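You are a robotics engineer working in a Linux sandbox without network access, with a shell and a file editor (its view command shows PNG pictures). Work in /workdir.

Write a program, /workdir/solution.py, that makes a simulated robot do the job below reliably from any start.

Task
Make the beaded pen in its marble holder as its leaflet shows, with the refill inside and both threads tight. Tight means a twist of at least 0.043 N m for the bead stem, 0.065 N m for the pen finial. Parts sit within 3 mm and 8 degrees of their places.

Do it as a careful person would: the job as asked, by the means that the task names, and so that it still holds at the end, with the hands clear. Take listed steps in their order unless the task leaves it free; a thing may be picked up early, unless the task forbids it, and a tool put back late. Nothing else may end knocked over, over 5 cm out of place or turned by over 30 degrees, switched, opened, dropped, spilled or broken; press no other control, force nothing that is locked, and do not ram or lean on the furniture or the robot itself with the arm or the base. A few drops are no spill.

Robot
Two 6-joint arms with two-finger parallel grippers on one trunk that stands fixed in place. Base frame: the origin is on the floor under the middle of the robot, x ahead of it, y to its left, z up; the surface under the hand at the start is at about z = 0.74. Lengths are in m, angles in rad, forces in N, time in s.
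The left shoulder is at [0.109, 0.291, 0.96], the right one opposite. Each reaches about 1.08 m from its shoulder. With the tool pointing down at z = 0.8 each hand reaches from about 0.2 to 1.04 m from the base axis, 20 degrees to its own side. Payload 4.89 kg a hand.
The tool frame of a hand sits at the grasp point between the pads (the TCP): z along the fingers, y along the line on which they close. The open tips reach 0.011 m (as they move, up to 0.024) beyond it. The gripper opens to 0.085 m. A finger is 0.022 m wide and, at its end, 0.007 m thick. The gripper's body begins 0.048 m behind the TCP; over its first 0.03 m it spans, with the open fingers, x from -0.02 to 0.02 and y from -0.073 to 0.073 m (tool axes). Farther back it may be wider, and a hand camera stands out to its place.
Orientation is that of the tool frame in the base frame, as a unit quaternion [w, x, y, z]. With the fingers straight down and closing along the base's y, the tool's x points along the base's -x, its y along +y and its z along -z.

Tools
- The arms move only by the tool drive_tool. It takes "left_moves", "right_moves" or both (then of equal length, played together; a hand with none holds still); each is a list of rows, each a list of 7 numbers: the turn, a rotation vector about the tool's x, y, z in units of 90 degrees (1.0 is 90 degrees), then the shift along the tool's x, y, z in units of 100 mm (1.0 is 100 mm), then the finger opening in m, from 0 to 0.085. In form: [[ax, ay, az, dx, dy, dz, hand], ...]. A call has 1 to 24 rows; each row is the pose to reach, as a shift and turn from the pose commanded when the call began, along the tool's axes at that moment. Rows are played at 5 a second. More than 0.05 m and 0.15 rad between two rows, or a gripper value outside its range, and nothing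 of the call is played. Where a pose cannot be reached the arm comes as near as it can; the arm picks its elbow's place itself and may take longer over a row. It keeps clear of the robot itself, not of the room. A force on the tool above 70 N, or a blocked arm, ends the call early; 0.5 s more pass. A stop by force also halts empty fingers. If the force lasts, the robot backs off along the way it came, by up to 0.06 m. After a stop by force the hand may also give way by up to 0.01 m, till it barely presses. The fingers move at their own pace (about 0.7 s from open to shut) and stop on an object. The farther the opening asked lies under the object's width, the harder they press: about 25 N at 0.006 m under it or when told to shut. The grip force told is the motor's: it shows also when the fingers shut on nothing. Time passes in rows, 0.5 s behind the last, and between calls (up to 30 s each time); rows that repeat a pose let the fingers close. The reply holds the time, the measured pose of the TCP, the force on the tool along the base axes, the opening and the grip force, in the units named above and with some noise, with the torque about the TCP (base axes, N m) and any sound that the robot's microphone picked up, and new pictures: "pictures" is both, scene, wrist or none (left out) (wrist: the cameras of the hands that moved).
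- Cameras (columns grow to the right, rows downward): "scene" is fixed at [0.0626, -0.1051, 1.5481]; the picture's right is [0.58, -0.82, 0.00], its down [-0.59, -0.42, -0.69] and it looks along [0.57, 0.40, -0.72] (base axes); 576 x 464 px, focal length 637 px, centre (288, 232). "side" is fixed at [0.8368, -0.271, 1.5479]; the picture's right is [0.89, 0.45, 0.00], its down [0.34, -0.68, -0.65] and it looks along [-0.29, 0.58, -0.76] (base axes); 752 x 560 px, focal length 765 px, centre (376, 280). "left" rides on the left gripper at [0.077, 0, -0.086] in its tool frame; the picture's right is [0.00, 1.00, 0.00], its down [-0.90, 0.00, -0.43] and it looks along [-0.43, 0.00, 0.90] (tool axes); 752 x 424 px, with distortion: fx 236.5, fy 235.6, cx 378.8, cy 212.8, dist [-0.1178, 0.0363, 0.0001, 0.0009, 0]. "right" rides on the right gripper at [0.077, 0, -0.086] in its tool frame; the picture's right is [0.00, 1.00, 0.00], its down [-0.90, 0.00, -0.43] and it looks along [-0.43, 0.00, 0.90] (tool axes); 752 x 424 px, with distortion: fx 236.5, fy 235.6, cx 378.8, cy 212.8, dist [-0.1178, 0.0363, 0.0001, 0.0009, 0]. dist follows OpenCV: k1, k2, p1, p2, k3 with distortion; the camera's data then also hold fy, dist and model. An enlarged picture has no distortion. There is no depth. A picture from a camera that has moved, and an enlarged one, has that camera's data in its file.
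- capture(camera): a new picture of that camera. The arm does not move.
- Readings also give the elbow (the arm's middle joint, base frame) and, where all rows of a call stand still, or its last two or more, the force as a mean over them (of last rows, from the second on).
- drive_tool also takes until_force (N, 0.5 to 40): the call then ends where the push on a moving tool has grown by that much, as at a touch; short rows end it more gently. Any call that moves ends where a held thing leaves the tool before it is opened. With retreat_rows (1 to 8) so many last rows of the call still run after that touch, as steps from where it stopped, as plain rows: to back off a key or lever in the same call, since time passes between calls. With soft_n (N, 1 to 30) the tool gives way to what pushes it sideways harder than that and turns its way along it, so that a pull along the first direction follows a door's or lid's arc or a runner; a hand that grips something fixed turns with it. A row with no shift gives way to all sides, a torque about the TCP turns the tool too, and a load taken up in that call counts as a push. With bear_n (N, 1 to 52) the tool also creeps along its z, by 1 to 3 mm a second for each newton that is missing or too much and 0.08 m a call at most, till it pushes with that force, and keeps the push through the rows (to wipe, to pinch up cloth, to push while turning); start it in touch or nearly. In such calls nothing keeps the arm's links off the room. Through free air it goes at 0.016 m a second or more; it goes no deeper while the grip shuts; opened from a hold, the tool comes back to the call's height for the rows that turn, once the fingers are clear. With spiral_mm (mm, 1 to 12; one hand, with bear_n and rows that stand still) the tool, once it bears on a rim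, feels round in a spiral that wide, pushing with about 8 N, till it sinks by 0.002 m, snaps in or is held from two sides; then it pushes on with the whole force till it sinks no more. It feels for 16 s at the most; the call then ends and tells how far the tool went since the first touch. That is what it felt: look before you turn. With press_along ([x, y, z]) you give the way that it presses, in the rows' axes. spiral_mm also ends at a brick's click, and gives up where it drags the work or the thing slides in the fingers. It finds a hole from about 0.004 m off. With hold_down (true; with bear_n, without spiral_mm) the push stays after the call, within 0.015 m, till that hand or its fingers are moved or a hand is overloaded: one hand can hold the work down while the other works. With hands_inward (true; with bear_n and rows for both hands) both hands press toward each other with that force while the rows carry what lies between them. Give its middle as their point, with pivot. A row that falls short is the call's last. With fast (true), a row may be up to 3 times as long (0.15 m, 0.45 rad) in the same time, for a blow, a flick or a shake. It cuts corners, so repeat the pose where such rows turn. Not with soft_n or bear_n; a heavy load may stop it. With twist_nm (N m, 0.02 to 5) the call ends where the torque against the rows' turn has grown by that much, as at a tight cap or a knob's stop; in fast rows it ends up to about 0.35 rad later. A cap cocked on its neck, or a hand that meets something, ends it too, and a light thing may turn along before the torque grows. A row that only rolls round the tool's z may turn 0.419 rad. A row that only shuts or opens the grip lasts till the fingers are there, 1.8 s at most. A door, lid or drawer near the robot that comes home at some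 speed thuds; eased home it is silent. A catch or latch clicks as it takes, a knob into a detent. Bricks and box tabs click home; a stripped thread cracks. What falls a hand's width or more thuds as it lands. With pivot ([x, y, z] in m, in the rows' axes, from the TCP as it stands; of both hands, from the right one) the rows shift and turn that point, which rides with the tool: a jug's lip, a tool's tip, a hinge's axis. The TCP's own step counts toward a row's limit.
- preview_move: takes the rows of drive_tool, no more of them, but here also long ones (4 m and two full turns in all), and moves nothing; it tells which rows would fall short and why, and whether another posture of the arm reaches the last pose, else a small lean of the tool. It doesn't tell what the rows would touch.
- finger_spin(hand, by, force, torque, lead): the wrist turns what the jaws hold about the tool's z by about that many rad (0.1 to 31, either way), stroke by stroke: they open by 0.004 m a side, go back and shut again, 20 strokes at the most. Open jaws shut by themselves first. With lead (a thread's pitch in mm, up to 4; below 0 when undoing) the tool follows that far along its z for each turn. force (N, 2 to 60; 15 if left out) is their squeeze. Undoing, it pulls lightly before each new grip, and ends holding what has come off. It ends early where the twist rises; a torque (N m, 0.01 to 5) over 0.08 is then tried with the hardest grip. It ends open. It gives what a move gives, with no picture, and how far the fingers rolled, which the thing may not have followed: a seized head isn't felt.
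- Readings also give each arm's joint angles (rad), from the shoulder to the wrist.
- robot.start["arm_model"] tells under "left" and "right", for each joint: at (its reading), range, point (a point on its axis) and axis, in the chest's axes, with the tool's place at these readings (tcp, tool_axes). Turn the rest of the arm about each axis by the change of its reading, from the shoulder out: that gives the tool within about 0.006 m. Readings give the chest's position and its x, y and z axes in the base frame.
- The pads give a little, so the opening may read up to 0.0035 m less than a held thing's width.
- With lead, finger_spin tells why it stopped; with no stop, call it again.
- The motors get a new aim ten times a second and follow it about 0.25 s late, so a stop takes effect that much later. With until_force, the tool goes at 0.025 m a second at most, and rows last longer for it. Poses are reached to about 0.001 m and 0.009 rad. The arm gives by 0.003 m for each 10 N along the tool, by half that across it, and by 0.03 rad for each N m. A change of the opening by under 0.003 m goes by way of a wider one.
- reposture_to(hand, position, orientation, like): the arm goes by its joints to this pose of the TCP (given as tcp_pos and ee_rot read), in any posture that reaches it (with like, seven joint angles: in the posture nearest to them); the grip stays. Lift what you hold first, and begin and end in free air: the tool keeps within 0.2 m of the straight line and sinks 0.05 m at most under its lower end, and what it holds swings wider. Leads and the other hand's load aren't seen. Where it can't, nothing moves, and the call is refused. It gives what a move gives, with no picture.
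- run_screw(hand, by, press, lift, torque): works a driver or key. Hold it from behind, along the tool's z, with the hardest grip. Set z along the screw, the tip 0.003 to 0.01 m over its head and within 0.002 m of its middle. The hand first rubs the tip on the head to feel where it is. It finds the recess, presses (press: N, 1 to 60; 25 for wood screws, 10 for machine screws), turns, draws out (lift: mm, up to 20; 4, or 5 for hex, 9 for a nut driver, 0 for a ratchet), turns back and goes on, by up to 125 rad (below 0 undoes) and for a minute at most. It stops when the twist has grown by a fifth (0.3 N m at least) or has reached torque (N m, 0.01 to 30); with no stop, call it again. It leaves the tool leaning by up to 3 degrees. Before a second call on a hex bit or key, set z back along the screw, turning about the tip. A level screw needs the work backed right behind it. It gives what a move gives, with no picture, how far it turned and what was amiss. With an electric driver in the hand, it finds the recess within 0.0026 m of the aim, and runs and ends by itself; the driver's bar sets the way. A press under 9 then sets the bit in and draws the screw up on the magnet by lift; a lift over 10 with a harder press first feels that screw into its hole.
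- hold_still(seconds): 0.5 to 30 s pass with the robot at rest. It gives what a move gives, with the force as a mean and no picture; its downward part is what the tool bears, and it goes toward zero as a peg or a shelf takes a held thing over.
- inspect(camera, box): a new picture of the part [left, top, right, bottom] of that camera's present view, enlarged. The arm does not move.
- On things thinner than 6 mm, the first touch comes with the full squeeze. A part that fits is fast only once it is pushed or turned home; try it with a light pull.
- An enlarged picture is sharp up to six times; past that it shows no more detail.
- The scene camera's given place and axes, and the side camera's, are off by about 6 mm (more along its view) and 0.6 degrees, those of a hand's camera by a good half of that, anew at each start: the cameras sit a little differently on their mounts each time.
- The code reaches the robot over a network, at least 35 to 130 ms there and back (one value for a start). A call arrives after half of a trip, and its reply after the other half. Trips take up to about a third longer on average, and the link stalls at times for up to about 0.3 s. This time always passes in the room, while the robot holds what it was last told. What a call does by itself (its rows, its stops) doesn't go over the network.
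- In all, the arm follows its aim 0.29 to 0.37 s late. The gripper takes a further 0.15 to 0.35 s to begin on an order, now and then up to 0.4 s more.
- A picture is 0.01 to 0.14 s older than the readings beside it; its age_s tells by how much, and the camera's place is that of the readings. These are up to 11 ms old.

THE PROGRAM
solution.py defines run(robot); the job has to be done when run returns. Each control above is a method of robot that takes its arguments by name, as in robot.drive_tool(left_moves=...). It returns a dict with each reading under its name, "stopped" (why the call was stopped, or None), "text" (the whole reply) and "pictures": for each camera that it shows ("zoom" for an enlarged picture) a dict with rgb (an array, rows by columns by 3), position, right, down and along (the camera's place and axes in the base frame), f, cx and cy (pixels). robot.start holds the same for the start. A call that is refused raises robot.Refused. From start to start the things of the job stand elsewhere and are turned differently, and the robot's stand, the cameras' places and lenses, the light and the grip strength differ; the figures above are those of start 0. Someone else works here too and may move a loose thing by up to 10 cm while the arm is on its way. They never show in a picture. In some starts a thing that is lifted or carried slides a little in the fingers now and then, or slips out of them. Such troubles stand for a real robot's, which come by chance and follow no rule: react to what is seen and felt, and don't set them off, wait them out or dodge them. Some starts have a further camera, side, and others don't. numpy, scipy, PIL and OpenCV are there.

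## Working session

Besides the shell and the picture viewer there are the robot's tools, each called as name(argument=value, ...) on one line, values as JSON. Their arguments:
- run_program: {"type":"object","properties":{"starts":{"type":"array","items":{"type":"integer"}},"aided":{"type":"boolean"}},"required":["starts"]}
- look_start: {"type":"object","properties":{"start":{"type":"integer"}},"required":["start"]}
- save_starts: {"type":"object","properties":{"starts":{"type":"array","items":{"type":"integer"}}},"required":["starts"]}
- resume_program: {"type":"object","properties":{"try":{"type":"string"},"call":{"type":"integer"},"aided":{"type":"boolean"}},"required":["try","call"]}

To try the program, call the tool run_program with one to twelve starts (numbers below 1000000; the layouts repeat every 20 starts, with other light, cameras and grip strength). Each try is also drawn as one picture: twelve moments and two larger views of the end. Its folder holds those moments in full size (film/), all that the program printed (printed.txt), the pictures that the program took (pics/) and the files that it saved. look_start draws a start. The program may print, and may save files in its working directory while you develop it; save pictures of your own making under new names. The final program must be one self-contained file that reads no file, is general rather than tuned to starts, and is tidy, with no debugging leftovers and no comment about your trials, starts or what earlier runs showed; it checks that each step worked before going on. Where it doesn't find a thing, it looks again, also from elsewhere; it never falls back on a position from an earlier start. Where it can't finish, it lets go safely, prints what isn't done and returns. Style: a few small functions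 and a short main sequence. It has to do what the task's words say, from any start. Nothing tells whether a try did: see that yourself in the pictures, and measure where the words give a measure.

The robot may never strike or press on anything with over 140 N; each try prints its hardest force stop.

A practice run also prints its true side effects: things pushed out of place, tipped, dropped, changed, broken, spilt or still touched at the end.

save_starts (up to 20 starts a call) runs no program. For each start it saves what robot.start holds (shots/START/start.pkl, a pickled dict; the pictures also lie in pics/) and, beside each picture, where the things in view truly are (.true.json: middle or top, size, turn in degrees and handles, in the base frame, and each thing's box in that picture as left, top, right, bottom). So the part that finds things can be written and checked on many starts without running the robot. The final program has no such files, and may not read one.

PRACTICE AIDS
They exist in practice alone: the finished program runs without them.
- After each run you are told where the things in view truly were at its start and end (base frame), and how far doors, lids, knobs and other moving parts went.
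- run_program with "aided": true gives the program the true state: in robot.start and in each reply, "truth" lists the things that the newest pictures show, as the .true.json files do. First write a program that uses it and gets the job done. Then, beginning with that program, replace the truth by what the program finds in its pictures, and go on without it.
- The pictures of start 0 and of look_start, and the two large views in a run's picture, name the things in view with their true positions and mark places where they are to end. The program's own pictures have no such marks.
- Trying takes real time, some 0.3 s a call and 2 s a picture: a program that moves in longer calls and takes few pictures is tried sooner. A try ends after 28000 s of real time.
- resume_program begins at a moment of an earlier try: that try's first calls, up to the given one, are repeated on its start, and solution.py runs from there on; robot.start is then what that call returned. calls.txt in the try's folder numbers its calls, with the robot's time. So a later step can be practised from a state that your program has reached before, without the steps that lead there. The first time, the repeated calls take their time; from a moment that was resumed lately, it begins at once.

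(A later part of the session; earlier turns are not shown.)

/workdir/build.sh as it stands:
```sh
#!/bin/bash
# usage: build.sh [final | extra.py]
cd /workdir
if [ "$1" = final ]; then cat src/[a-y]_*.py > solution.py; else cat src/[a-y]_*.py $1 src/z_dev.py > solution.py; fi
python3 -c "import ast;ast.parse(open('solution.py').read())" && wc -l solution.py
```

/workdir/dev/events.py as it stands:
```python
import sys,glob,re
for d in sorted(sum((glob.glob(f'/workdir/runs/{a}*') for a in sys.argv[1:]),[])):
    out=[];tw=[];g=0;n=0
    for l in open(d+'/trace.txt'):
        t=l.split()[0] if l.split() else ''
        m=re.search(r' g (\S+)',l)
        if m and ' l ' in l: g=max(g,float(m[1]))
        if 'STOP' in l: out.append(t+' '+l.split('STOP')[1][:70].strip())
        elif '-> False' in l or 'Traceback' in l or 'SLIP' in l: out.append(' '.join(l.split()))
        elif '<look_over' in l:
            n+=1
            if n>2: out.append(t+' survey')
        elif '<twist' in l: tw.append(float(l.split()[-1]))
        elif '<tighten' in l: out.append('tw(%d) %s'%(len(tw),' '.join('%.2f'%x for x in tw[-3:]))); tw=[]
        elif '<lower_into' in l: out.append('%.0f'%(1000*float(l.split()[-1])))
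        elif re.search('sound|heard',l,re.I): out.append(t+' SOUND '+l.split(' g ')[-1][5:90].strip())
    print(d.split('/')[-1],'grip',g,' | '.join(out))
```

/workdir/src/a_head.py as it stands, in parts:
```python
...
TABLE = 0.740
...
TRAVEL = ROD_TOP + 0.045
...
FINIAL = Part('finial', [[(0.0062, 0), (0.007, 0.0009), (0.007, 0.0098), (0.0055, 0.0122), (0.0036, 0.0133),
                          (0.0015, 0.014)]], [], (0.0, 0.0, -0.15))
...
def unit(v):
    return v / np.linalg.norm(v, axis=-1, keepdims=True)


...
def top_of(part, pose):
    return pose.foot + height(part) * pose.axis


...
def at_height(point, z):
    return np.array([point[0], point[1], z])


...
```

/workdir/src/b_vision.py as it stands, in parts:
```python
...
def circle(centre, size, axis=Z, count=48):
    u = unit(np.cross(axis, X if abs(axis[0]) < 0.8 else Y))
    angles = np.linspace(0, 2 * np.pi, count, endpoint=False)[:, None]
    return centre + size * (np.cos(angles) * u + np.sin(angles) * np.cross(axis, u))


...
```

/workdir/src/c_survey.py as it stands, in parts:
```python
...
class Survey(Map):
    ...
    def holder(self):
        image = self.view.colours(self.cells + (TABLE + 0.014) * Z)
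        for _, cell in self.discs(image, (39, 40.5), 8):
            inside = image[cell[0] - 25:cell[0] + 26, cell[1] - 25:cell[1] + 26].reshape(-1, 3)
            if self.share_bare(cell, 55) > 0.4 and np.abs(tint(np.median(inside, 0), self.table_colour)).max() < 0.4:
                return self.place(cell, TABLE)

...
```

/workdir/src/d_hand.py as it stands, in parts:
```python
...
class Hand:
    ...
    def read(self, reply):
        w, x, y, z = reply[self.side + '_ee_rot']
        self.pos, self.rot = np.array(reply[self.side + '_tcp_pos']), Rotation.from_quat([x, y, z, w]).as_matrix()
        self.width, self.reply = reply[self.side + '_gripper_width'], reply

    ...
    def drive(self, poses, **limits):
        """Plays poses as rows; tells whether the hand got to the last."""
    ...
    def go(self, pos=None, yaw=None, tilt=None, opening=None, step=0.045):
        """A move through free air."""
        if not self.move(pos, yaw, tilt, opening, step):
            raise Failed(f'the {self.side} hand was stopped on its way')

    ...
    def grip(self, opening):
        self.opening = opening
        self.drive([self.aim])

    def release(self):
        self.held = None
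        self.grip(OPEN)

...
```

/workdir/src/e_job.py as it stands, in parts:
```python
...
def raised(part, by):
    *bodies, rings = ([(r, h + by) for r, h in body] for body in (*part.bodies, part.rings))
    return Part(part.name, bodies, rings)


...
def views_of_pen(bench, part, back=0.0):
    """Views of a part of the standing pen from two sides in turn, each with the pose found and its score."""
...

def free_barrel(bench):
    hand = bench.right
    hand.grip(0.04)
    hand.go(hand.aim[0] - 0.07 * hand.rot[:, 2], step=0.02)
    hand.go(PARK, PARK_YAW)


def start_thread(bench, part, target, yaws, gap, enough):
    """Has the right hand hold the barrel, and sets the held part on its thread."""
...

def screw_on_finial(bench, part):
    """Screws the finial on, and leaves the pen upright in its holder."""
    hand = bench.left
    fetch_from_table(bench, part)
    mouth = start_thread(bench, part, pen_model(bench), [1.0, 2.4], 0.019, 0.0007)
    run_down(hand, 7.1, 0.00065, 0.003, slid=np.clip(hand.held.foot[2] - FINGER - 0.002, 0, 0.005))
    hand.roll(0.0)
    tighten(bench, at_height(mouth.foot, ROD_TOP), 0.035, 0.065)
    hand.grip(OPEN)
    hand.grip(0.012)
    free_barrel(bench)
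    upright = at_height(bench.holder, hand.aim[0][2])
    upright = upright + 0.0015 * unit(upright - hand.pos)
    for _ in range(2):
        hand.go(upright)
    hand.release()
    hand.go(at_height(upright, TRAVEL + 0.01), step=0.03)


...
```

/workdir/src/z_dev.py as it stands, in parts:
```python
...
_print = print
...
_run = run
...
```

View /workdir/start0/pics/000_side.png

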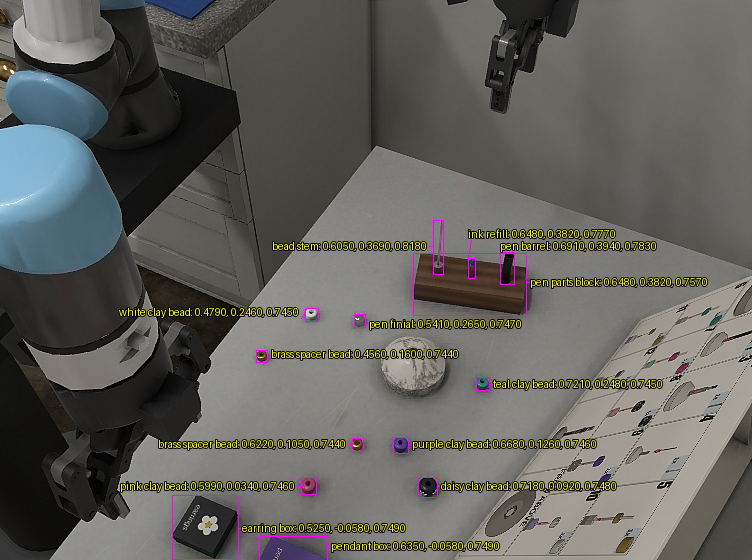

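```bash
cd /workdir; ls runs/019_start13 runs/019_start13/film; cat runs/019_start13/printed.txt | tail -5; tail -12 runs/019_start13/calls.txt | cut -c1-200; for d in runs/019_start* runs/020_start{1,6,15}; do echo $d; tail -9 $d/trace.txt | cut -c1-110 | grep -v "drive r"; done
```

```text
runs/019_start13:
calls.txt
film
film.png
log.pkl
pics
printed.txt
solution.py
trace.txt

runs/019_start13/film:
00_0s.png
01_37s.png
02_61s.png
03_94s.png
04_122s.png
05_177s.png
06_231s.png
07_329s.png
08_408s.png
09_576s.png
10_676s.png
11_761s.png
bra* ok 60s | tea ok 32s | pin* ok 58s | dai ok 32s | pur ok 32s | whi ok 32s | bra* ok 122s | fin** ok 200s
sim 761 s, real 1661 s, 101 pictures
434 746.7 s drive_tool
435 747.6 s drive_tool
436 748.5 s drive_tool
437 749.9 s drive_tool
438 751.4 s drive_tool
439 752.7 s drive_tool
440 754.2 s drive_tool
441 757.1 s drive_tool
442 758.1 s drive_tool
443 759.0 s drive_tool
444 760.3 s drive_tool
445 761.4 s drive_tool
runs/019_start13
 751.4    #438 drive l 1 [738.3 231.3 938.7] F [0.0, -1.2, -0.3] Tz -0.01 0.01 w 0.0136 g 4.3 
 758.1    #442 drive l 1 [734.2 227.7 938.9] F [0.2, -0.2, 0.2] Tz 0.03 0.03 w 0.0136 g 4.0 
 759.0    #443 drive l 1 [734.1 227.6 938.9] F [0.4, 0.4, 0.5] Tz -0.01 0.01 w 0.0136 g 4.1 
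 760.3    #444 drive l 1 [734.1 227.6 938.9] F [-0.4, -0.4, 0.6] Tz 0.03 -0.01 w 0.0304 g 0.0 
 761.4    #445 drive l 2 [734.8 227.7 975.1] F [-0.5, 0.5, 0.1] Tz -0.01 0.01 w 0.0304 g 0.0 
 761.4 mount [  -3.   -31.3 -114.3   -0.    -4.9   -0.5] holder [0.7 0.2 0.7]
runs/019_start14
1004.3    #532 drive l 6 [668.7 349.5 768.6] F [0.0, 0.7, 0.7] Tz 0.04 0.0 w 0.0161 g 29.1 
1005.5    #533 drive l 1 [668.3 349.5 768.5] F [0.0, 0.0, 0.6] Tz -0.02 0.02 w 0.0298 g 0.1 
1007.4    #534 drive l 6 [668.2 349.7 964.9] F [0.7, 0.4, 0.2] Tz 0.01 -0.03 w 0.0298 g 0.0 
1008.3    #535 drive l 1 [668.3 349.5 964.8] F [-0.1, -0.5, -0.2] Tz 0.04 0.03 w 0.0298 g 0.1 
1014.1 <let_go -> 
1014.1 mount [   2.7  -28.9 -103.5   -8.2   -4.5   -1. ] holder [0.7 0.3 0.7]
runs/019_start16
 895.2    #464 drive l 1 [737.3 230.4 939.1] F [0.1, 0.8, -0.3] Tz 0.0 -0.01 w 0.0137 g 4.7 
 902.3    #468 drive l 1 [734.1 229.3 939.1] F [0.6, 0.5, 0.1] Tz 0.0 -0.03 w 0.0137 g 4.6 
 903.3    #469 drive l 1 [734.  229.3 939. ] F [0.7, 0.1, 0.5] Tz 0.0 0.0 w 0.0137 g 5.0 
 904.6    #470 drive l 1 [733.9 229.4 939.1] F [0.2, 0.0, 0.4] Tz -0.01 0.05 w 0.0302 g 0.0 
 905.8    #471 drive l 2 [734.6 228.4 975.4] F [-0.3, 0.4, 0.4] Tz -0.01 0.02 w 0.0302 g 0.0 
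 905.8 mount [  -0.4  -35.4 -101.6   -0.4  -10.1    5.6] holder [0.7 0.2 0.7]
runs/019_start2
 791.8    #458 drive l 1 [836.1 231.9 938.9] F [0.1, -0.1, 1.0] Tz -0.02 0.02 w 0.014 g 4.6 
 798.7    #462 drive l 1 [834.  229.  938.9] F [0.0, 0.5, -0.5] Tz 0.0 -0.03 w 0.014 g 4.3 
 799.7    #463 drive l 1 [834.5 229.1 938.9] F [-0.4, -0.1, -0.9] Tz -0.03 0.02 w 0.014 g 4.4 
 801.0    #464 drive l 1 [834.4 229.  938.8] F [-0.5, 0.4, 1.0] Tz -0.03 -0.03 w 0.0303 g 0.0 
 802.2    #465 drive l 2 [834.5 228.5 976.2] F [-0.3, 0.0, 0.0] Tz 0.0 0.0 w 0.0303 g 0.1 
 802.2 mount [  -1.1  -35.  -115.1    0.7   -1.6   -8.4] holder [0.8 0.2 0.7]
runs/019_start5
 722.8    #431 drive l 1 [736.3 280.8 937.9] F [-0.8, -0.2, 0.1] Tz 0.01 0.03 w 0.0137 g 4.4 
 729.6    #435 drive l 1 [733.9 279.2 938.1] F [0.7, 0.3, 2.7] Tz 0.01 0.0 w 0.0132 g 4.7 
 730.5    #436 drive l 1 [733.9 279.2 938.1] F [0.8, 0.8, 0.8] Tz 0.0 0.0 w 0.0132 g 4.3 
 732.0    #437 drive l 1 [733.9 279.2 938.1] F [-1.1, 0.0, 0.4] Tz -0.01 0.01 w 0.03 g 0.1 
 733.1    #438 drive l 2 [732.8 279.4 973.5] F [0.2, -0.1, 0.9] Tz -0.03 -0.01 w 0.03 g 0.1 
 733.1 mount [   1.7  -30.2 -112.9    0.     6.2    1.5] holder [0.7 0.3 0.7]
runs/019_start9
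 972.7    #507 drive l 1 [736.2 229.7 938.5] F [0.5, -0.1, 0.1] Tz -0.04 0.02 w 0.0141 g 7.2 
 979.7    #511 drive l 1 [734.3 229.3 938.8] F [0.1, 0.6, -0.7] Tz 0.01 0.02 w 0.0141 g 7.1 
 980.6    #512 drive l 1 [734.3 229.2 938.7] F [0.4, -0.2, 0.5] Tz 0.01 0.0 w 0.0141 g 7.6 
 982.0    #513 drive l 1 [733.9 229.4 937.8] F [0.6, -0.3, -0.1] Tz 0.0 0.01 w 0.0295 g 0.0 
 983.1    #514 drive l 2 [733.3 229.3 974.2] F [0.3, 0.1, 1.0] Tz -0.01 0.03 w 0.0295 g 0.1 
 983.1 mount [  -0.2  -30.5 -111.7    2.7   -4.2    1.7] holder [0.7 0.2 0.7]
runs/020_start1
 944.7    #511 drive l 1 [735.  233.5 939.8] F [-0.6, -0.8, 0.7] Tz -0.01 0.03 w 0.0134 g 7.2 
 951.3    #515 drive l 1 [735.  229.4 939.8] F [-0.6, 0.7, 0.3] Tz 0.01 0.0 w 0.0134 g 7.6 
 952.1    #516 drive l 1 [735.  229.4 939.8] F [-0.4, 0.7, 0.3] Tz 0.03 0.01 w 0.0134 g 7.4 
 953.3    #517 drive l 1 [734.3 228.8 939.9] F [-0.5, -1.2, -0.1] Tz 0.02 0.02 w 0.0299 g 0.1 
 954.4    #518 drive l 2 [736.  228.5 974.7] F [-0.3, -0.3, -1.1] Tz -0.02 0.0 w 0.0299 g 0.1 
 954.4 mount [   0.4  -31.5 -111.6   -0.1   -0.6    1.7] holder [0.7 0.2 0.7]
runs/020_start6
1168.7    #627 drive l 1 [684.5 230.1 939.4] F [0.9, -0.1, 0.0] Tz 0.0 -0.04 w 0.0141 g 3.1 
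1175.0    #631 drive l 1 [686.5 229.1 939.6] F [-0.2, 0.4, 0.3] Tz 0.0 -0.03 w 0.0141 g 3.3 
1175.9    #632 drive l 1 [686.4 229.2 939.6] F [0.8, -0.7, 0.2] Tz 0.03 0.02 w 0.0141 g 3.6 
1177.2    #633 drive l 1 [686.5 229.2 939.6] F [-0.4, -1.0, -0.2] Tz 0.01 0.0 w 0.0305 g 0.1 
1178.2    #634 drive l 2 [684.5 227.9 973.9] F [0.0, 0.5, 0.1] Tz 0.01 0.02 w 0.0305 g 0.1 
1178.2 mount [  -2.4  -30.2 -109.8    1.3   -7.4    4.3] holder [0.7 0.2 0.7]
runs/020_start15
 764.0    #426 drive l 1 [688.5 232.6 938.3] F [-0.2, 0.7, -0.3] Tz 0.0 -0.01 w 0.0141 g 4.5 
 770.5    #430 drive l 1 [683.7 229.9 938.3] F [-0.1, 0.3, 0.3] Tz 0.02 0.01 w 0.0141 g 3.7 
 771.4    #431 drive l 1 [684.2 229.1 938.4] F [-0.6, 0.4, 0.2] Tz -0.01 -0.01 w 0.0141 g 3.9 
 772.9    #432 drive l 1 [684.2 229.3 938.4] F [-0.1, -0.8, 0.0] Tz 0.03 -0.01 w 0.0302 g 0.0 
 774.0    #433 drive l 2 [683.8 229.2 975. ] F [-0.3, 0.1, -0.1] Tz -0.02 0.01 w 0.0302 g 0.0 
 774.0 mount [  -1.4  -33.1 -115.4   -3.9   -5.7   -0.6] holder [0.7 0.2 0.7]
```

```bash
cd /workdir; python3 - <<'E'
def sub(f,a,b):
    s=open(f).read(); assert a in s,a; open(f,'w').write(s.replace(a,b))
sub('src/e_job.py','''def screw_on_finial(bench, part):
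    """Screws the finial on, and leaves the pen upright in its holder."""
    hand = bench.left
''','''def leave_upright(bench):
    """Stirs the pen's top in ever smaller circles, which brings its tip to the middle of the bore, and lets go."""
    hand = bench.left
    middle, ways = at_height(bench.holder, hand.aim[0][2]), np.tile(circle(0, 1, count=8), (3, 1))
    hand.drive([(middle + size * way, hand.aim[1]) for size, way in zip(np.linspace(0.004, 0.0012, 24), ways)])
    hand.go(middle)
    hand.release()
    hand.go(at_height(middle, TRAVEL + 0.01), step=0.03)


def screw_on_finial(bench, part):
    hand = bench.left
''')
sub('src/e_job.py','''    free_barrel(bench)
    upright = at_height(bench.holder, hand.aim[0][2])
    upright = upright + 0.0015 * unit(upright - hand.pos)
    for _ in range(2):
        hand.go(upright)
    hand.release()
    hand.go(at_height(upright, TRAVEL + 0.01), step=0.03)
''','''    free_barrel(bench)
    leave_upright(bench)
''')
E
cat > dev/x4.py <<'E'


def _measure(bench, tag):
    hand = bench.left
    part = raised(FINIAL, 0.913 - TABLE)
    view, pose, score = next(views_of_pen(bench, part))
    T = {t['name']: t for t in view.truth}
    f = T.get('pen finial', {}); h = [t for n, t in T.items() if 'holder' in n]
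    _print(tag, 'seen', (top_of(part, pose) - bench.holder)[:2] * 1000, '%.2f' % score, 'truth', (np.array(f['centre'][:2]) - bench.holder[:2]) * 1000 if f else None)
    return top_of(part, pose)
def _main(robot):
    _run(robot)
    bench = _B; hand = bench.left; rng = np.random.default_rng(1)
    top = _measure(bench, 'end')
    robot.hold_still(seconds=20)
    top = _measure(bench, 'later')
    for k in range(3):
        hand.go(at_height(top, 0.9385), step=0.01); hand.grip(0.012)
        a = rng.uniform(0, 6.28)
        hand.go(at_height(bench.holder, 0.9385) + 0.005 * np.array([np.cos(a), np.sin(a), 0]))
        leave_upright(bench)
        top = _measure(bench, 'stir %d' % k)
E
./build.sh dev/x4.py
```

```text
1156 solution.py
```

run_program(starts=[27,32,34,36,41,42], aided=true)

```text
start 27: the program ran to its end; ended at 700 s after 395 calls; force stops 0; side effects: none; picture: runs/021_start27/film.png
truly, at the start (base frame, m): pen barrel middle [0.609, 0.442, 0.783], turned -113.0 degrees; ink refill middle [0.567, 0.459, 0.777], turned -113.0 degrees; brass spacer bead middle [0.736, 0.157, 0.744], turned -157.0 degrees; teal clay bead middle [0.481, 0.306, 0.745], turned 154.0 degrees; pink clay bead middle [0.631, 0.129, 0.746], turned 121.0 degrees; daisy clay bead middle [0.484, 0.21, 0.748], turned 169.0 degrees; purple clay bead middle [0.489, 0.14, 0.746], turned 153.0 degrees; white clay bead middle [0.477, 0.095, 0.745], turned -151.0 degrees; brass spacer bead middle [0.587, 0.151, 0.744], turned 10.0 degrees; bead stem middle [0.526, 0.477, 0.818], turned -113.0 degrees; pen finial middle [0.587, 0.569, 0.747], turned 1.0 degrees; pink mailer left inner wall middle [0.543, -0.043, 0.741], turned to -0.0 degrees (shut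 90.0, open 0.0); pink mailer left wall top middle [0.543, -0.074, 0.741], turned to -0.0 degrees (shut 90.0, open 0.0); earring box middle [0.525, 0.042, 0.749], turned -86.0 degrees; pink mailer left outer wall middle [0.543, -0.105, 0.741], turned to -0.0 degrees (shut 90.0, open 0.0); pendant box middle [0.635, 0.042, 0.749], turned -86.0 degrees
truly, at the end (base frame, m): pen barrel middle [0.635, 0.33, 0.785], turned -129.0 degrees; ink refill middle [0.636, 0.329, 0.786], turned -143.0 degrees; brass spacer bead middle [0.637, 0.328, 0.908], turned 72.0 degrees; teal clay bead middle [0.637, 0.329, 0.849], turned 46.0 degrees; pink clay bead middle [0.636, 0.329, 0.86], turned 15.0 degrees; daisy clay bead middle [0.637, 0.329, 0.874], turned 62.0 degrees; purple clay bead middle [0.637, 0.329, 0.888], turned -153.0 degrees; white clay bead middle [0.637, 0.329, 0.899], turned -97.0 degrees; brass spacer bead middle [0.636, 0.329, 0.84], turned -123.0 degrees; bead stem middle [0.636, 0.329, 0.869], turned 8.0 degrees; pen finial middle [0.637, 0.329, 0.92], turned 119.0 degrees; marble pen holder middle [0.635, 0.33, 0.761], turned -90.0 degrees; pen parts block middle [0.567, 0.459, 0.757], turned -113.0 degrees; pen leaflet middle [0.838, 0.417, 0.873], turned -94.0 degrees; pink mailer middle [0.543, -0.215, 0.741], turned -90.0 degrees; pink mailer back wall middle [0.623, -0.215, 0.741], turned to -0.0 degrees (shut 90.0, open 0.0)
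truly, parts that move: pink mailer left inner wall turns from 90 (shut) to 0 (open) degrees: -0 at the start, -0 to -0 on the way, -0 at the end; pink mailer left wall top turns from 90 (shut) to 0 (open) degrees: -0 at the start, -0 to -0 on the way, -0 at the end; pink mailer left outer wall turns from 90 (shut) to 0 (open) degrees: -0 at the start, -0 to -0 on the way, -0 at the end; pink mailer back wall turns from 90 (shut) to 0 (open) degrees: -0 at the start, -0 to -0 on the way, -0 at the end; pink mailer front wall turns from 90 (shut) to 0 (open) degrees: 0 at the start, 0 to 0 on the way, 0 at the end; pink mailer right outer wall turns from 90 (shut) to 0 (open) degrees: -0 at the start, -0 to -0 on the way, -0 at the end; pink mailer right back ear turns from 90 (shut) to 0 (open) degrees: 0 at the start, 0 to 0 on the way, 0 at the end; pink mailer left front ear turns from 90 (shut) to 0 (open) degrees: -0 at the start, -0 to -0 on the way, -0 at the end
Trouble with the brass bead: it is not seen on the stem.
The pen is made.
end seen [ 2.9 -0.9] 0.75 truth [ 1.5 -0.8]
later seen [ 2.6 -0.7] 0.77 truth [ 1.5 -0.8]
stir 0 seen [ 1.9 -0.8] 0.75 truth [ 0.5 -0.8]
stir 1 seen [ 1.1 -0.9] 0.76 truth [ 0.5 -0.8]
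stir 2 seen [ 2.6 -1.6] 0.73 truth [ 1.5 -0.8]
sim 700 s, real 1484 s, 84 pictures

start 32: the program ran to its end; ended at 635 s after 368 calls; force stops 0; side effects: none; picture: runs/021_start32/film.png
truly, at the start (base frame, m): pen barrel middle [0.681, 0.392, 0.783], turned -106.0 degrees; ink refill middle [0.638, 0.404, 0.777], turned -106.0 degrees; brass spacer bead middle [0.66, 0.329, 0.744], turned -93.0 degrees; teal clay bead middle [0.692, 0.332, 0.745], turned 103.0 degrees; pink clay bead middle [0.548, 0.291, 0.746], turned -24.0 degrees; daisy clay bead middle [0.502, 0.229, 0.748], turned -92.0 degrees; purple clay bead middle [0.562, 0.07, 0.746], turned -142.0 degrees; white clay bead middle [0.628, 0.101, 0.745], turned -29.0 degrees; brass spacer bead middle [0.725, 0.143, 0.744], turned 67.0 degrees; bead stem middle [0.595, 0.416, 0.818], turned -106.0 degrees; pen finial middle [0.514, 0.182, 0.747], turned -80.0 degrees; earring box middle [0.525, -0.058, 0.749], turned -86.0 degrees; pendant box middle [0.635, -0.058, 0.749], turned -86.0 degrees; pink mailer left inner wall middle [0.543, -0.143, 0.741], turned to -0.0 degrees (shut 90.0, open 0.0); pink mailer left wall top middle [0.543, -0.174, 0.741], turned to -0.0 degrees (shut 90.0, open 0.0); pink mailer left outer wall middle [0.543, -0.205, 0.741], turned to -0.0 degrees (shut 90.0, open 0.0)
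truly, at the end (base frame, m): pen barrel middle [0.635, 0.23, 0.785], turned -121.0 degrees; ink refill middle [0.636, 0.23, 0.786], turned -113.0 degrees; brass spacer bead middle [0.635, 0.23, 0.908], turned 172.0 degrees; teal clay bead middle [0.635, 0.23, 0.849], turned -136.0 degrees; pink clay bead middle [0.635, 0.23, 0.86], turned -121.0 degrees; daisy clay bead middle [0.635, 0.23, 0.874], turned 174.0 degrees; purple clay bead middle [0.635, 0.23, 0.888], turned 129.0 degrees; white clay bead middle [0.635, 0.23, 0.899], turned -129.0 degrees; brass spacer bead middle [0.635, 0.23, 0.84], turned -28.0 degrees; bead stem middle [0.635, 0.23, 0.869], turned 11.0 degrees; pen finial middle [0.636, 0.23, 0.92], turned 43.0 degrees; marble pen holder middle [0.635, 0.23, 0.761], turned -90.0 degrees; pink mailer left outer wall middle [0.543, -0.205, 0.741], turned to -0.0 degrees (shut 90.0, open 0.0); pink mailer left wall top middle [0.543, -0.174, 0.741], turned to -0.0 degrees (shut 90.0, open 0.0); pink mailer left back ear middle [0.621, -0.214, 0.741], turned to 0.0 degrees (shut 90.0, open 0.0); pink mailer left inner wall middle [0.543, -0.143, 0.741], turned to -0.0 degrees (shut 90.0, open 0.0)
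truly, parts that move: pink mailer left inner wall turns from 90 (shut) to 0 (open) degrees: -0 at the start, -0 to -0 on the way, -0 at the end; pink mailer left wall top turns from 90 (shut) to 0 (open) degrees: -0 at the start, -0 to -0 on the way, -0 at the end; pink mailer left outer wall turns from 90 (shut) to 0 (open) degrees: -0 at the start, -0 to -0 on the way, -0 at the end; pink mailer left back ear turns from 90 (shut) to 0 (open) degrees: 0 at the start, 0 to 0 on the way, 0 at the end; pink mailer left front ear turns from 90 (shut) to 0 (open) degrees: -0 at the start, -0 to -0 on the way, -0 at the end
The pen is made.
end seen [ 1.3 -0.3] 0.69 truth [ 0.9 -0.2]
later seen [ 1.3 -0.3] 0.68 truth [ 0.9 -0.2]
stir 0 seen [ 2.8 -0.8] 0.69 truth [ 1.9 -0.2]
stir 1 seen [ 0.9 -1.1] 0.68 truth [-0.1 -1.2]
stir 2 seen [ 1.3 -0.6] 0.67 truth [ 0.9 -0.2]
sim 635 s, real 1420 s, 78 pictures

start 34: the program ran to its end; ended at 657 s after 388 calls; force stops 0; side effects: none; picture: runs/021_start34/film.png
truly, at the start (base frame, m): pen barrel middle [0.658, 0.454, 0.783], turned -86.0 degrees; ink refill middle [0.613, 0.451, 0.777], turned -86.0 degrees; brass spacer bead middle [0.728, 0.379, 0.744], turned 152.0 degrees; teal clay bead middle [0.519, 0.146, 0.745], turned -85.0 degrees; pink clay bead middle [0.799, 0.292, 0.746], turned -155.0 degrees; daisy clay bead middle [0.614, 0.247, 0.748], turned -124.0 degrees; purple clay bead middle [0.671, 0.359, 0.746], turned 96.0 degrees; white clay bead middle [0.736, 0.411, 0.745], turned 174.0 degrees; brass spacer bead middle [0.567, 0.24, 0.744], turned -62.0 degrees; bead stem middle [0.568, 0.447, 0.818], turned -86.0 degrees; pen finial middle [0.502, 0.097, 0.747], turned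 65.0 degrees; earring box middle [0.575, -0.008, 0.749], turned -86.0 degrees; pink mailer left inner wall middle [0.593, -0.093, 0.741], turned to -0.0 degrees (shut 90.0, open 0.0); pink mailer left wall top middle [0.593, -0.124, 0.741], turned to -0.0 degrees (shut 90.0, open 0.0); pendant box middle [0.685, -0.008, 0.749], turned -86.0 degrees; pen parts block middle [0.613, 0.451, 0.757], turned -86.0 degrees
truly, at the end (base frame, m): pen barrel middle [0.686, 0.28, 0.785], turned -80.0 degrees; ink refill middle [0.687, 0.28, 0.786], turned -82.0 degrees; brass spacer bead middle [0.686, 0.281, 0.84], turned -86.0 degrees; teal clay bead middle [0.687, 0.28, 0.849], turned -161.0 degrees; pink clay bead middle [0.687, 0.281, 0.86], turned -82.0 degrees; daisy clay bead middle [0.687, 0.281, 0.874], turned 153.0 degrees; purple clay bead middle [0.687, 0.281, 0.888], turned 176.0 degrees; white clay bead middle [0.687, 0.281, 0.899], turned 98.0 degrees; brass spacer bead middle [0.687, 0.281, 0.908], turned -139.0 degrees; bead stem middle [0.687, 0.281, 0.869], turned 73.0 degrees; pen finial middle [0.688, 0.281, 0.92], turned -155.0 degrees; marble pen holder middle [0.685, 0.28, 0.761], turned -90.0 degrees; pink mailer middle [0.593, -0.265, 0.741], turned -90.0 degrees; pink mailer front wall middle [0.513, -0.265, 0.741], turned to 0.0 degrees (shut 90.0, open 0.0); pink mailer left front ear middle [0.515, -0.164, 0.741], turned to -0.0 degrees (shut 90.0, open 0.0); pink mailer left outer wall middle [0.593, -0.155, 0.741], turned to -0.0 degrees (shut 90.0, open 0.0)
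truly, parts that move: pink mailer left inner wall turns from 90 (shut) to 0 (open) degrees: -0 at the start, -0 to -0 on the way, -0 at the end; pink mailer left wall top turns from 90 (shut) to 0 (open) degrees: -0 at the start, -0 to -0 on the way, -0 at the end; pink mailer front wall turns from 90 (shut) to 0 (open) degrees: 0 at the start, 0 to 0 on the way, 0 at the end; pink mailer left front ear turns from 90 (shut) to 0 (open) degrees: -0 at the start, -0 to -0 on the way, -0 at the end; pink mailer left outer wall turns from 90 (shut) to 0 (open) degrees: -0 at the start, -0 to -0 on the way, -0 at the end
The pen is made.
end seen [3.  0.6] 0.78 truth [1.9 0.9]
later seen [3.  0.7] 0.78 truth [1.9 0.9]
stir 0 seen [-2.2 -1. ] 0.79 truth [-3.1 -1.1]
stir 1 seen [2.5 0.7] 0.78 truth [0.9 0.9]
stir 2 seen [3.6 0.8] 0.78 truth [2.9 0.9]
sim 657 s, real 1467 s, 80 pictures

start 36: the program ran to its end; ended at 640 s after 374 calls; force stops 0; side effects: none; picture: runs/021_start36/film.png
truly, at the start (base frame, m): pen barrel middle [0.668, 0.403, 0.783], turned -62.0 degrees; ink refill middle [0.629, 0.381, 0.777], turned -62.0 degrees; brass spacer bead middle [0.616, 0.033, 0.744], turned 149.0 degrees; teal clay bead middle [0.664, 0.142, 0.745], turned -142.0 degrees; pink clay bead middle [0.571, 0.153, 0.746], turned -87.0 degrees; daisy clay bead middle [0.566, 0.295, 0.748], turned -83.0 degrees; purple clay bead middle [0.777, 0.099, 0.746], turned -165.0 degrees; white clay bead middle [0.809, 0.152, 0.745], turned 72.0 degrees; brass spacer bead middle [0.561, 0.108, 0.744], turned 115.0 degrees; bead stem middle [0.589, 0.36, 0.818], turned -62.0 degrees; pen finial middle [0.738, 0.153, 0.747], turned 14.0 degrees;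 earring box middle [0.625, -0.058, 0.749], turned -86.0 degrees; pen parts block middle [0.629, 0.381, 0.757], turned -62.0 degrees; pink mailer left inner wall middle [0.643, -0.143, 0.741], turned to -0.0 degrees (shut 90.0, open 0.0); pink mailer left wall top middle [0.643, -0.174, 0.741], turned to -0.0 degrees (shut 90.0, open 0.0); pink mailer left front ear middle [0.565, -0.214, 0.741], turned to -0.0 degrees (shut 90.0, open 0.0)
truly, at the end (base frame, m): pen barrel middle [0.735, 0.23, 0.785], turned -69.0 degrees; ink refill middle [0.735, 0.231, 0.786], turned -59.0 degrees; brass spacer bead middle [0.736, 0.231, 0.908], turned 44.0 degrees; teal clay bead middle [0.736, 0.231, 0.849], turned 124.0 degrees; pink clay bead middle [0.736, 0.23, 0.86], turned 169.0 degrees; daisy clay bead middle [0.736, 0.231, 0.874], turned 173.0 degrees; purple clay bead middle [0.736, 0.231, 0.888], turned 90.0 degrees; white clay bead middle [0.737, 0.231, 0.899], turned -29.0 degrees; brass spacer bead middle [0.736, 0.23, 0.84], turned -162.0 degrees; bead stem middle [0.736, 0.231, 0.869], turned 55.0 degrees; pen finial middle [0.737, 0.231, 0.92], turned 180.0 degrees; marble pen holder middle [0.735, 0.23, 0.761], turned -90.0 degrees; pink mailer left front ear middle [0.565, -0.214, 0.741], turned to -0.0 degrees (shut 90.0, open 0.0); pink mailer left outer wall middle [0.643, -0.205, 0.741], turned to -0.0 degrees (shut 90.0, open 0.0); pink mailer left wall top middle [0.643, -0.174, 0.741], turned to -0.0 degrees (shut 90.0, open 0.0); pink mailer front wall middle [0.563, -0.315, 0.741], turned to 0.0 degrees (shut 90.0, open 0.0)
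truly, parts that move: pink mailer left inner wall turns from 90 (shut) to 0 (open) degrees: -0 at the start, -0 to -0 on the way, -0 at the end; pink mailer left wall top turns from 90 (shut) to 0 (open) degrees: -0 at the start, -0 to -0 on the way, -0 at the end; pink mailer left front ear turns from 90 (shut) to 0 (open) degrees: -0 at the start, -0 to -0 on the way, -0 at the end; pink mailer left outer wall turns from 90 (shut) to 0 (open) degrees: -0 at the start, -0 to -0 on the way, -0 at the end; pink mailer front wall turns from 90 (shut) to 0 (open) degrees: 0 at the start, 0 to 0 on the way, 0 at the end
The pen is made.
end seen [1.4 0.1] 0.71 truth [0.8 0.2]
later seen [1.3 0.1] 0.70 truth [0.8 0.2]
stir 0 seen [2.2 0.8] 0.69 truth [1.8 1.2]
stir 1 seen [ 1.3 -0.4] 0.70 truth [0.8 0.2]
stir 2 seen [1.7 1. ] 0.69 truth [1.8 1.2]
sim 640 s, real 1414 s, 78 pictures

start 41: the program ran to its end; ended at 658 s after 388 calls; force stops 0; side effects: none; picture: runs/021_start41/film.png
truly, at the start (base frame, m): pen barrel middle [0.806, 0.345, 0.783], turned -80.0 degrees; ink refill middle [0.762, 0.337, 0.777], turned -80.0 degrees; brass spacer bead middle [0.601, 0.225, 0.744], turned 148.0 degrees; teal clay bead middle [0.806, 0.114, 0.745], turned 64.0 degrees; pink clay bead middle [0.649, 0.341, 0.746], turned -75.0 degrees; daisy clay bead middle [0.656, 0.202, 0.748], turned 88.0 degrees; purple clay bead middle [0.606, 0.395, 0.746], turned -38.0 degrees; white clay bead middle [0.85, 0.25, 0.745], turned -127.0 degrees; brass spacer bead middle [0.678, 0.072, 0.744], turned 122.0 degrees; bead stem middle [0.718, 0.33, 0.818], turned -80.0 degrees; pen finial middle [0.838, 0.205, 0.747], turned 173.0 degrees; earring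 box middle [0.625, -0.058, 0.749], turned -86.0 degrees; pink mailer left inner wall middle [0.643, -0.143, 0.741], turned to -0.0 degrees (shut 90.0, open 0.0); pink mailer left wall top middle [0.643, -0.174, 0.741], turned to -0.0 degrees (shut 90.0, open 0.0); pendant box middle [0.735, -0.058, 0.749], turned -86.0 degrees; pink mailer left front ear middle [0.565, -0.214, 0.741], turned to -0.0 degrees (shut 90.0, open 0.0)
truly, at the end (base frame, m): pen barrel middle [0.736, 0.23, 0.785], turned -74.0 degrees; ink refill middle [0.736, 0.23, 0.786], turned -53.0 degrees; brass spacer bead middle [0.737, 0.23, 0.84], turned 56.0 degrees; teal clay bead middle [0.737, 0.23, 0.849], turned -28.0 degrees; pink clay bead middle [0.737, 0.23, 0.86], turned -163.0 degrees; daisy clay bead middle [0.737, 0.231, 0.874], turned 1.0 degrees; purple clay bead middle [0.738, 0.23, 0.888], turned -130.0 degrees; white clay bead middle [0.738, 0.23, 0.899], turned 136.0 degrees; brass spacer bead middle [0.738, 0.23, 0.908], turned 34.0 degrees; bead stem middle [0.737, 0.23, 0.869], turned 55.0 degrees; pen finial middle [0.738, 0.23, 0.92], turned -68.0 degrees; marble pen holder middle [0.735, 0.23, 0.761], turned -90.0 degrees; pen parts block middle [0.762, 0.337, 0.757], turned -81.0 degrees; pink mailer left front ear middle [0.565, -0.214, 0.741], turned to -0.0 degrees (shut 90.0, open 0.0); pink mailer left outer wall middle [0.643, -0.205, 0.741], turned to -0.0 degrees (shut 90.0, open 0.0); pink mailer left wall top middle [0.643, -0.174, 0.741], turned to -0.0 degrees (shut 90.0, open 0.0)
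truly, parts that move: pink mailer left inner wall turns from 90 (shut) to 0 (open) degrees: -0 at the start, -0 to -0 on the way, -0 at the end; pink mailer left wall top turns from 90 (shut) to 0 (open) degrees: -0 at the start, -0 to -0 on the way, -0 at the end; pink mailer left front ear turns from 90 (shut) to 0 (open) degrees: -0 at the start, -0 to -0 on the way, -0 at the end; pink mailer left outer wall turns from 90 (shut) to 0 (open) degrees: -0 at the start, -0 to -0 on the way, -0 at the end; pink mailer front wall turns from 90 (shut) to 0 (open) degrees: 0 at the start, 0 to 0 on the way, 0 at the end
The pen is made.
end seen [ 2.1 -0.2] 0.79 truth [1.9 0.3]
later seen [ 2.3 -0.1] 0.79 truth [1.9 0.3]
stir 0 seen [4.1 0.1] 0.78 truth [2.9 0.3]
stir 1 seen [3.3 0.7] 0.78 truth [1.9 1.3]
stir 2 seen [3.5 0.4] 0.78 truth [2.9 0.3]
sim 658 s, real 1449 s, 81 pictures

start 42: the program ran to its end; ended at 641 s after 383 calls; force stops 0; side effects: none; picture: runs/021_start42/film.png
truly, at the start (base frame, m): pen barrel middle [0.798, 0.332, 0.783], turned -93.0 degrees; ink refill middle [0.754, 0.334, 0.777], turned -93.0 degrees; brass spacer bead middle [0.764, 0.188, 0.744], turned -82.0 degrees; teal clay bead middle [0.898, 0.096, 0.745], turned -131.0 degrees; pink clay bead middle [0.728, 0.059, 0.746], turned 1.0 degrees; daisy clay bead middle [0.655, 0.188, 0.748], turned 96.0 degrees; purple clay bead middle [0.887, 0.478, 0.746], turned -36.0 degrees; white clay bead middle [0.917, 0.186, 0.745], turned -151.0 degrees; brass spacer bead middle [0.821, 0.041, 0.744], turned 47.0 degrees; bead stem middle [0.709, 0.337, 0.818], turned -93.0 degrees; pen finial middle [0.767, 0.253, 0.747], turned 148.0 degrees; pink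 mailer left front ear middle [0.665, -0.215, 0.741], turned to -0.0 degrees (shut 90.0, open 0.0); earring box middle [0.725, -0.058, 0.749], turned -86.0 degrees; pink mailer left inner wall middle [0.743, -0.143, 0.741], turned to -0.0 degrees (shut 90.0, open 0.0); pink mailer left wall top middle [0.743, -0.174, 0.741], turned to -0.0 degrees (shut 90.0, open 0.0); pen parts block middle [0.754, 0.334, 0.757], turned -93.0 degrees
truly, at the end (base frame, m): pen barrel middle [0.835, 0.23, 0.785], turned -91.0 degrees; ink refill middle [0.835, 0.23, 0.786], turned -93.0 degrees; brass spacer bead middle [0.836, 0.23, 0.84], turned -170.0 degrees; teal clay bead middle [0.835, 0.23, 0.849], turned 138.0 degrees; pink clay bead middle [0.835, 0.23, 0.86], turned -87.0 degrees; daisy clay bead middle [0.836, 0.23, 0.874], turned 3.0 degrees; purple clay bead middle [0.836, 0.23, 0.888], turned -125.0 degrees; white clay bead middle [0.836, 0.23, 0.899], turned 122.0 degrees; brass spacer bead middle [0.836, 0.23, 0.908], turned -39.0 degrees; bead stem middle [0.836, 0.23, 0.869], turned 18.0 degrees; pen finial middle [0.836, 0.23, 0.92], turned -69.0 degrees; marble pen holder middle [0.835, 0.23, 0.761], turned -90.0 degrees; pen parts block middle [0.754, 0.334, 0.757], turned -93.0 degrees; pink mailer left front ear middle [0.665, -0.215, 0.741], turned to -0.0 degrees (shut 90.0, open 0.0); pink mailer front wall middle [0.663, -0.315, 0.741], turned to 0.0 degrees (shut 90.0, open 0.0); pen leaflet middle [1.118, 0.242, 0.873], turned -89.0 degrees
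truly, parts that move: pink mailer left front ear turns from 90 (shut) to 0 (open) degrees: -0 at the start, -0 to -0 on the way, -0 at the end; pink mailer left inner wall turns from 90 (shut) to 0 (open) degrees: -0 at the start, -0 to -0 on the way, -0 at the end; pink mailer left wall top turns from 90 (shut) to 0 (open) degrees: -0 at the start, -0 to -0 on the way, -0 at the end; pink mailer front wall turns from 90 (shut) to 0 (open) degrees: 0 at the start, 0 to 0 on the way, 0 at the end; pink mailer left outer wall turns from 90 (shut) to 0 (open) degrees: -0 at the start, -0 to -0 on the way, -0 at the end
The pen is made.
end seen [ 1.4 -1.2] 0.65 truth [ 1.  -0.9]
later seen [ 1.4 -1.1] 0.68 truth [ 1.  -0.9]
stir 0 seen [ 2.4 -1.6] 0.65 truth [ 1.  -0.9]
stir 1 seen [ 0.1 -0.5] 0.72 truth [-0.   0.1]
stir 2 seen [ 1.5 -0.3] 0.69 truth [1.  0.1]
sim 641 s, real 1482 s, 83 pictures
```

```bash
cd /workdir; python3 dev/events.py 021; n=$(grep -n "PRINT Trouble" runs/021_start27/trace.txt | cut -d: -f1); sed -n "$((n-32)),$((n+28))p" runs/021_start27/trace.txt | cut -c1-215
```

```text
021_start27 grip 30.6 36 | 37 | 4 | tw(4) 0.07 0.07 0.08 | 215.7 SOUND heard: thud | 228.2 survey | 67 | 67 | 65 | 53 | 37 | 26 | 15 | 2 | tw(8) 0.10 0.09 0.12
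021_start32 grip 36.4 36 | 37 | 4 | tw(6) 0.08 0.07 0.11 | 68 | 67 | 66 | 53 | 37 | 24 | 15 | 2 | tw(3) 0.14 0.12 0.13
021_start34 grip 20.3 36 | 38 | 4 | tw(9) 0.06 0.09 0.08 | 67 | 67 | 65 | 53 | 38 | 26 | 14 | 436.8 survey | 3 | tw(11) 0.05 0.12 0.13
021_start36 grip 33.4 36 | 37 | 4 | tw(7) 0.08 0.07 0.07 | 67 | 69 | 64 | 53 | 37 | 26 | 15 | 2 | tw(3) 0.12 0.12 0.11
021_start41 grip 24.6 36 | 36 | 4 | tw(8) 0.05 0.08 0.09 | 68 | 68 | 64 | 52 | 37 | 373.7 survey | 25 | 16 | 2 | tw(12) 0.11 0.08 0.07
021_start42 grip 33.4 36 | 38 | 4 | tw(9) 0.06 0.07 0.10 | 68 | 68 | 65 | 53 | 37 | 350.0 survey | 363.6 survey | 25 | 15 | 2 | tw(13) 0.09 0.07 0.10
 184.6    #111 drive l 1 [627.2 332.  845.3] F [0.5, 0.8, -0.1] Tz 0.04 -0.03 w 0.0127 g 29.5 
 185.6    #112 drive l 1 [627.4 332.5 845.5] F [0.0, 0.7, -1.8] Tz 0.05 -0.06 w 0.0127 g 30.0 
 185.6 <twist -> 0.0509
 186.6    #113 drive l 1 [627.8 332.8 845.2] F [-1.5, 2.9, -0.4] Tz 0.07 -0.1 w 0.0127 g 30.3 
 186.6 <twist -> 0.0712
 187.6    #114 drive l 1 [627.8 333.4 845.7] F [-0.5, 0.8, -1.3] Tz 0.09 -0.06 w 0.0127 g 30.1 
 187.6 <twist -> 0.0732
 188.6    #115 drive l 1 [627.7 333.8 845.4] F [-0.4, 1.5, 1.0] Tz 0.13 -0.05 w 0.0127 g 29.7 
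 188.6 <twist -> 0.0814
 188.6 <tighten -> 
 190.4    #116 drive l 1 [627.7 333.8 846.4] F [-0.6, 0.6, -0.9] Tz 0.01 0.0 w 0.0235 g 0.0 
 192.0    #117 drive l 4 [628.3 334.6 965.8] F [-1.7, 0.3, 0.3] Tz -0.01 -0.02 w 0.0235 g 0.0 
 193.6    #118 drive r 1 [629.4 322.1 804.6] F [0.2, -0.5, 0.4] Tz -0.01 -0.02 w 0.0402 g 0.1 
 195.2    #119 drive r 4 [587.1 266.8 818. ] F [0.4, 0.3, 0.2] Tz 0.02 0.03 w 0.0402 g 0.1 
 198.4    #120 drive r 12 [ 562.3 -218.9 1000.6] F [-0.9, -0.3, 0.1] Tz -0.01 0.02 w 0.0402 g 0.0 
 198.4 <do stem -> True
 198.4 <best_grip brass bead -> [0.0, 0.0, 0.0]
 200.5    #121 drive l 6 [735.6 156.5 964. ] F [0.6, 0.7, 0.4] Tz 0.03 0.03 w 0.0301 g 0.0 
 200.5 FIT 30 pic [25] brass bead score 0.93 moved [0.5 1.  0. ] foot [736.1 157.5 740. ] top [736.1 157.5 748. ] lean 0.0 truth [0.736, 0.157, 0.744] 0 [0.74, 0.748]
 200.5 <best_grip brass bead -> [0.0, 0.0, 0.0]
 208.8    #123 drive l 4 [736.6 155.7 788.9] F [0.2, 0.0, 0.3] Tz -0.03 0.04 w 0.0301 g 0.2 
 208.8 FIT 31 pic [26] brass bead score 0.86 moved [-0.2 -0.2  0. ] foot [735.8 157.4 740. ] top [735.8 157.4 748. ] lean 0.0 truth [0.736, 0.157, 0.744] 0 [0.74, 0.748]
 210.9    #125 drive l 3 [736.  157.4 766. ] F [-0.7, -1.0, 0.2] Tz 0.01 0.04 w 0.0301 g 0.1 
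 212.5    #126 drive l 1 [735.9 157.3 765.9] F [-0.5, 0.4, 0.6] Tz -0.02 0.01 w 0.0129 g 29.8 
 213.9    #127 drive l 3 [734.6 158.7 801.7] F [-0.3, 0.0, -0.5] Tz 0.02 -0.01 w 0.0129 g 30.0 
 213.9 <take brass bead -> True
 215.7    #128 drive l 5 [737.4 157.9 965.6] F [0.6, 0.4, -0.3] Tz 0.0 -0.02 w 0.0003 g 24.2  heard: thud
 217.3    #129 drive l 1 [737.3 158.  965.8] F [-0.4, -0.6, 0.1] Tz 0.03 0.0 w 0.0299 g 0.0 
 220.0    #130 drive l 5 [634.9 326.3 965.9] F [0.7, -0.7, 0.3] Tz 0.01 0.01 w 0.0299 g 0.1 
 220.0 FIT 32 pic [27] brass bead score 0.56 moved [-6.5  0.4 -0. ] foot [628.5 330.4 740. ] top [631.6 329.5 843.9] lean 1.8 truth [0.587, 0.151, 0.744] 0 [0.74, 0.748]
 224.0    #132 drive l 10 [634.  330.4 965. ] F [-0.1, 0.4, 0.5] Tz -0.02 0.01 w 0.0299 g 0.1 
 224.0 FIT 33 pic [28] brass bead score 0.61 moved [-1.7  7.1  0. ] foot [633.2 337.1 740. ] top [633.6 332.3 843.9] lean 2.7 truth [0.587, 0.151, 0.744] 0 [0.74, 0.748]
 224.0 PRINT Trouble with the brass bead: it is not seen on the stem.
 225.4    #134 drive l 1 [634.  330.4 965. ] F [0.6, -0.2, -0.3] Tz 0.04 0.05 w 0.0299 g 0.2 
 225.4 <let_go -> 
 228.2    #135 drive l 10 [ 665.4  350.6 1110.7] F [-0.4, 0.6, 0.2] Tz -0.03 0.0 w 0.0299 g 0.1 
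 228.2 <look_over_table -> 
 233.4    #137 drive l 4 [634.  330.8 961.6] F [-0.2, 0.3, -0.2] Tz 0.01 -0.01 w 0.0299 g 0.0 
 233.4 FIT 34 pic [30] holder score 0.60 moved [0.5 0.3 0. ] foot [635.5 329.8 740. ] top [635.5 329.8 782. ] lean 0.0 truth [0.635, 0.33, 0.761] 0 [0.74, 0.782]
 233.4 <best_grip brass bead -> [0.0, 0.0, 0.0]
 235.6    #139 drive l 5 [583.9 151.8 966.1] F [-1.1, -0.1, -0.5] Tz 0.02 0.02 w 0.0299 g 0.1 
 235.6 FIT 35 pic [31] brass bead score 0.93 moved [0.2 0.3 0. ] foot [587.2 150.9 740. ] top [587.2 150.9 748. ] lean 0.0 truth [0.587, 0.151, 0.744] 0 [0.74, 0.748]
 235.6 <best_grip brass bead -> [0.0, 0.0, 0.0]
 244.0    #141 drive l 4 [587.5 150.4 791.6] F [-0.8, 1.6, 0.9] Tz 0.01 0.02 w 0.0299 g 0.1 
 244.0 FIT 36 pic [32] brass bead score 0.88 moved [ 0.1 -0.3  0. ] foot [587.4 150.6 740. ] top [587.4 150.6 748. ] lean 0.0 truth [0.587, 0.151, 0.744] 0 [0.74, 0.748]
 246.1    #143 drive l 4 [588.4 150.9 766. ] F [0.4, -0.4, -0.2] Tz 0.01 0.03 w 0.0299 g 0.0 
 247.7    #144 drive l 1 [588.5 150.9 765.8] F [0.4, 0.6, 0.8] Tz 0.03 -0.01 w 0.0127 g 29.3 
 249.1    #145 drive l 3 [587.9 149.2 801.3] F [0.1, -0.1, -0.1] Tz 0.0 0.01 w 0.0127 g 30.2 
 249.1 <take brass bead -> True
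 250.9    #146 drive l 5 [590.  149.9 965.1] F [0.0, 0.6, -0.4] Tz 0.01 -0.01 w 0.0127 g 30.2 
 252.7    #147 drive l 5 [635.1 328.6 966.1] F [1.2, -0.8, 0.2] Tz 0.01 0.01 w 0.0127 g 30.5 
 253.7    #148 drive l 1 [635.3 329.3 965.2] F [0.6, 0.2, 0.9] Tz -0.04 -0.02 w 0.0127 g 30.1 
 255.6    #150 drive l 4 [634.7 330.4 964.7] F [-0.2, -0.4, -0.6] Tz -0.01 0.01 w 0.0127 g 29.9 
 255.6 FIT 37 pic [33, 34] pen score 0.73 moved [-0.5 -0.1 -0. ] foot [635.  329.7 740. ] top [635.2 329.5 920. ] lean 0.1 truth [0.635, 0.33, 0.869] 0 [0.817, 0.92]
 255.6 FIT 38 pic [35] brass bead score 0.80 moved [-0.1  0.2  0. ] foot [634.5 331.8 938.9] top [634.5 331.7 946.9] lean 0.4 truth [0.635, 0.332, 0.943] 0 [0.939, 0.947]
 258.2    #153 drive l 2 [635.2 328.1 948.3] F [0.4, 0.1, 0.2] Tz -0.01 -0.02 w 0.0127 g 29.6 
 262.5    #154 drive l 18 [636.  329.2 878.6] F [-0.7, -0.2, -1.1] Tz -0.01 0.02 w 0.0123 g 29.2 
 262.5 <lower_into -> 0.0672
 263.9    #155 drive l 1 [636.  329.2 878.7] F [-0.4, -0.2, -0.2] Tz -0.01 0.01 w 0.0304 g 0.1 
 265.3    #156 drive l 3 [634.7 328.9 964.2] F [-0.7, 0.4, 0.3] Tz 0.01 -0.04 w 0.0304 g 0.1 
 266.3    #157 drive l 1 [635.6 329.6 964.3] F [0.1, -0.2, 0.3] Tz 0.01 0.03 w 0.0304 g 0.1 
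```

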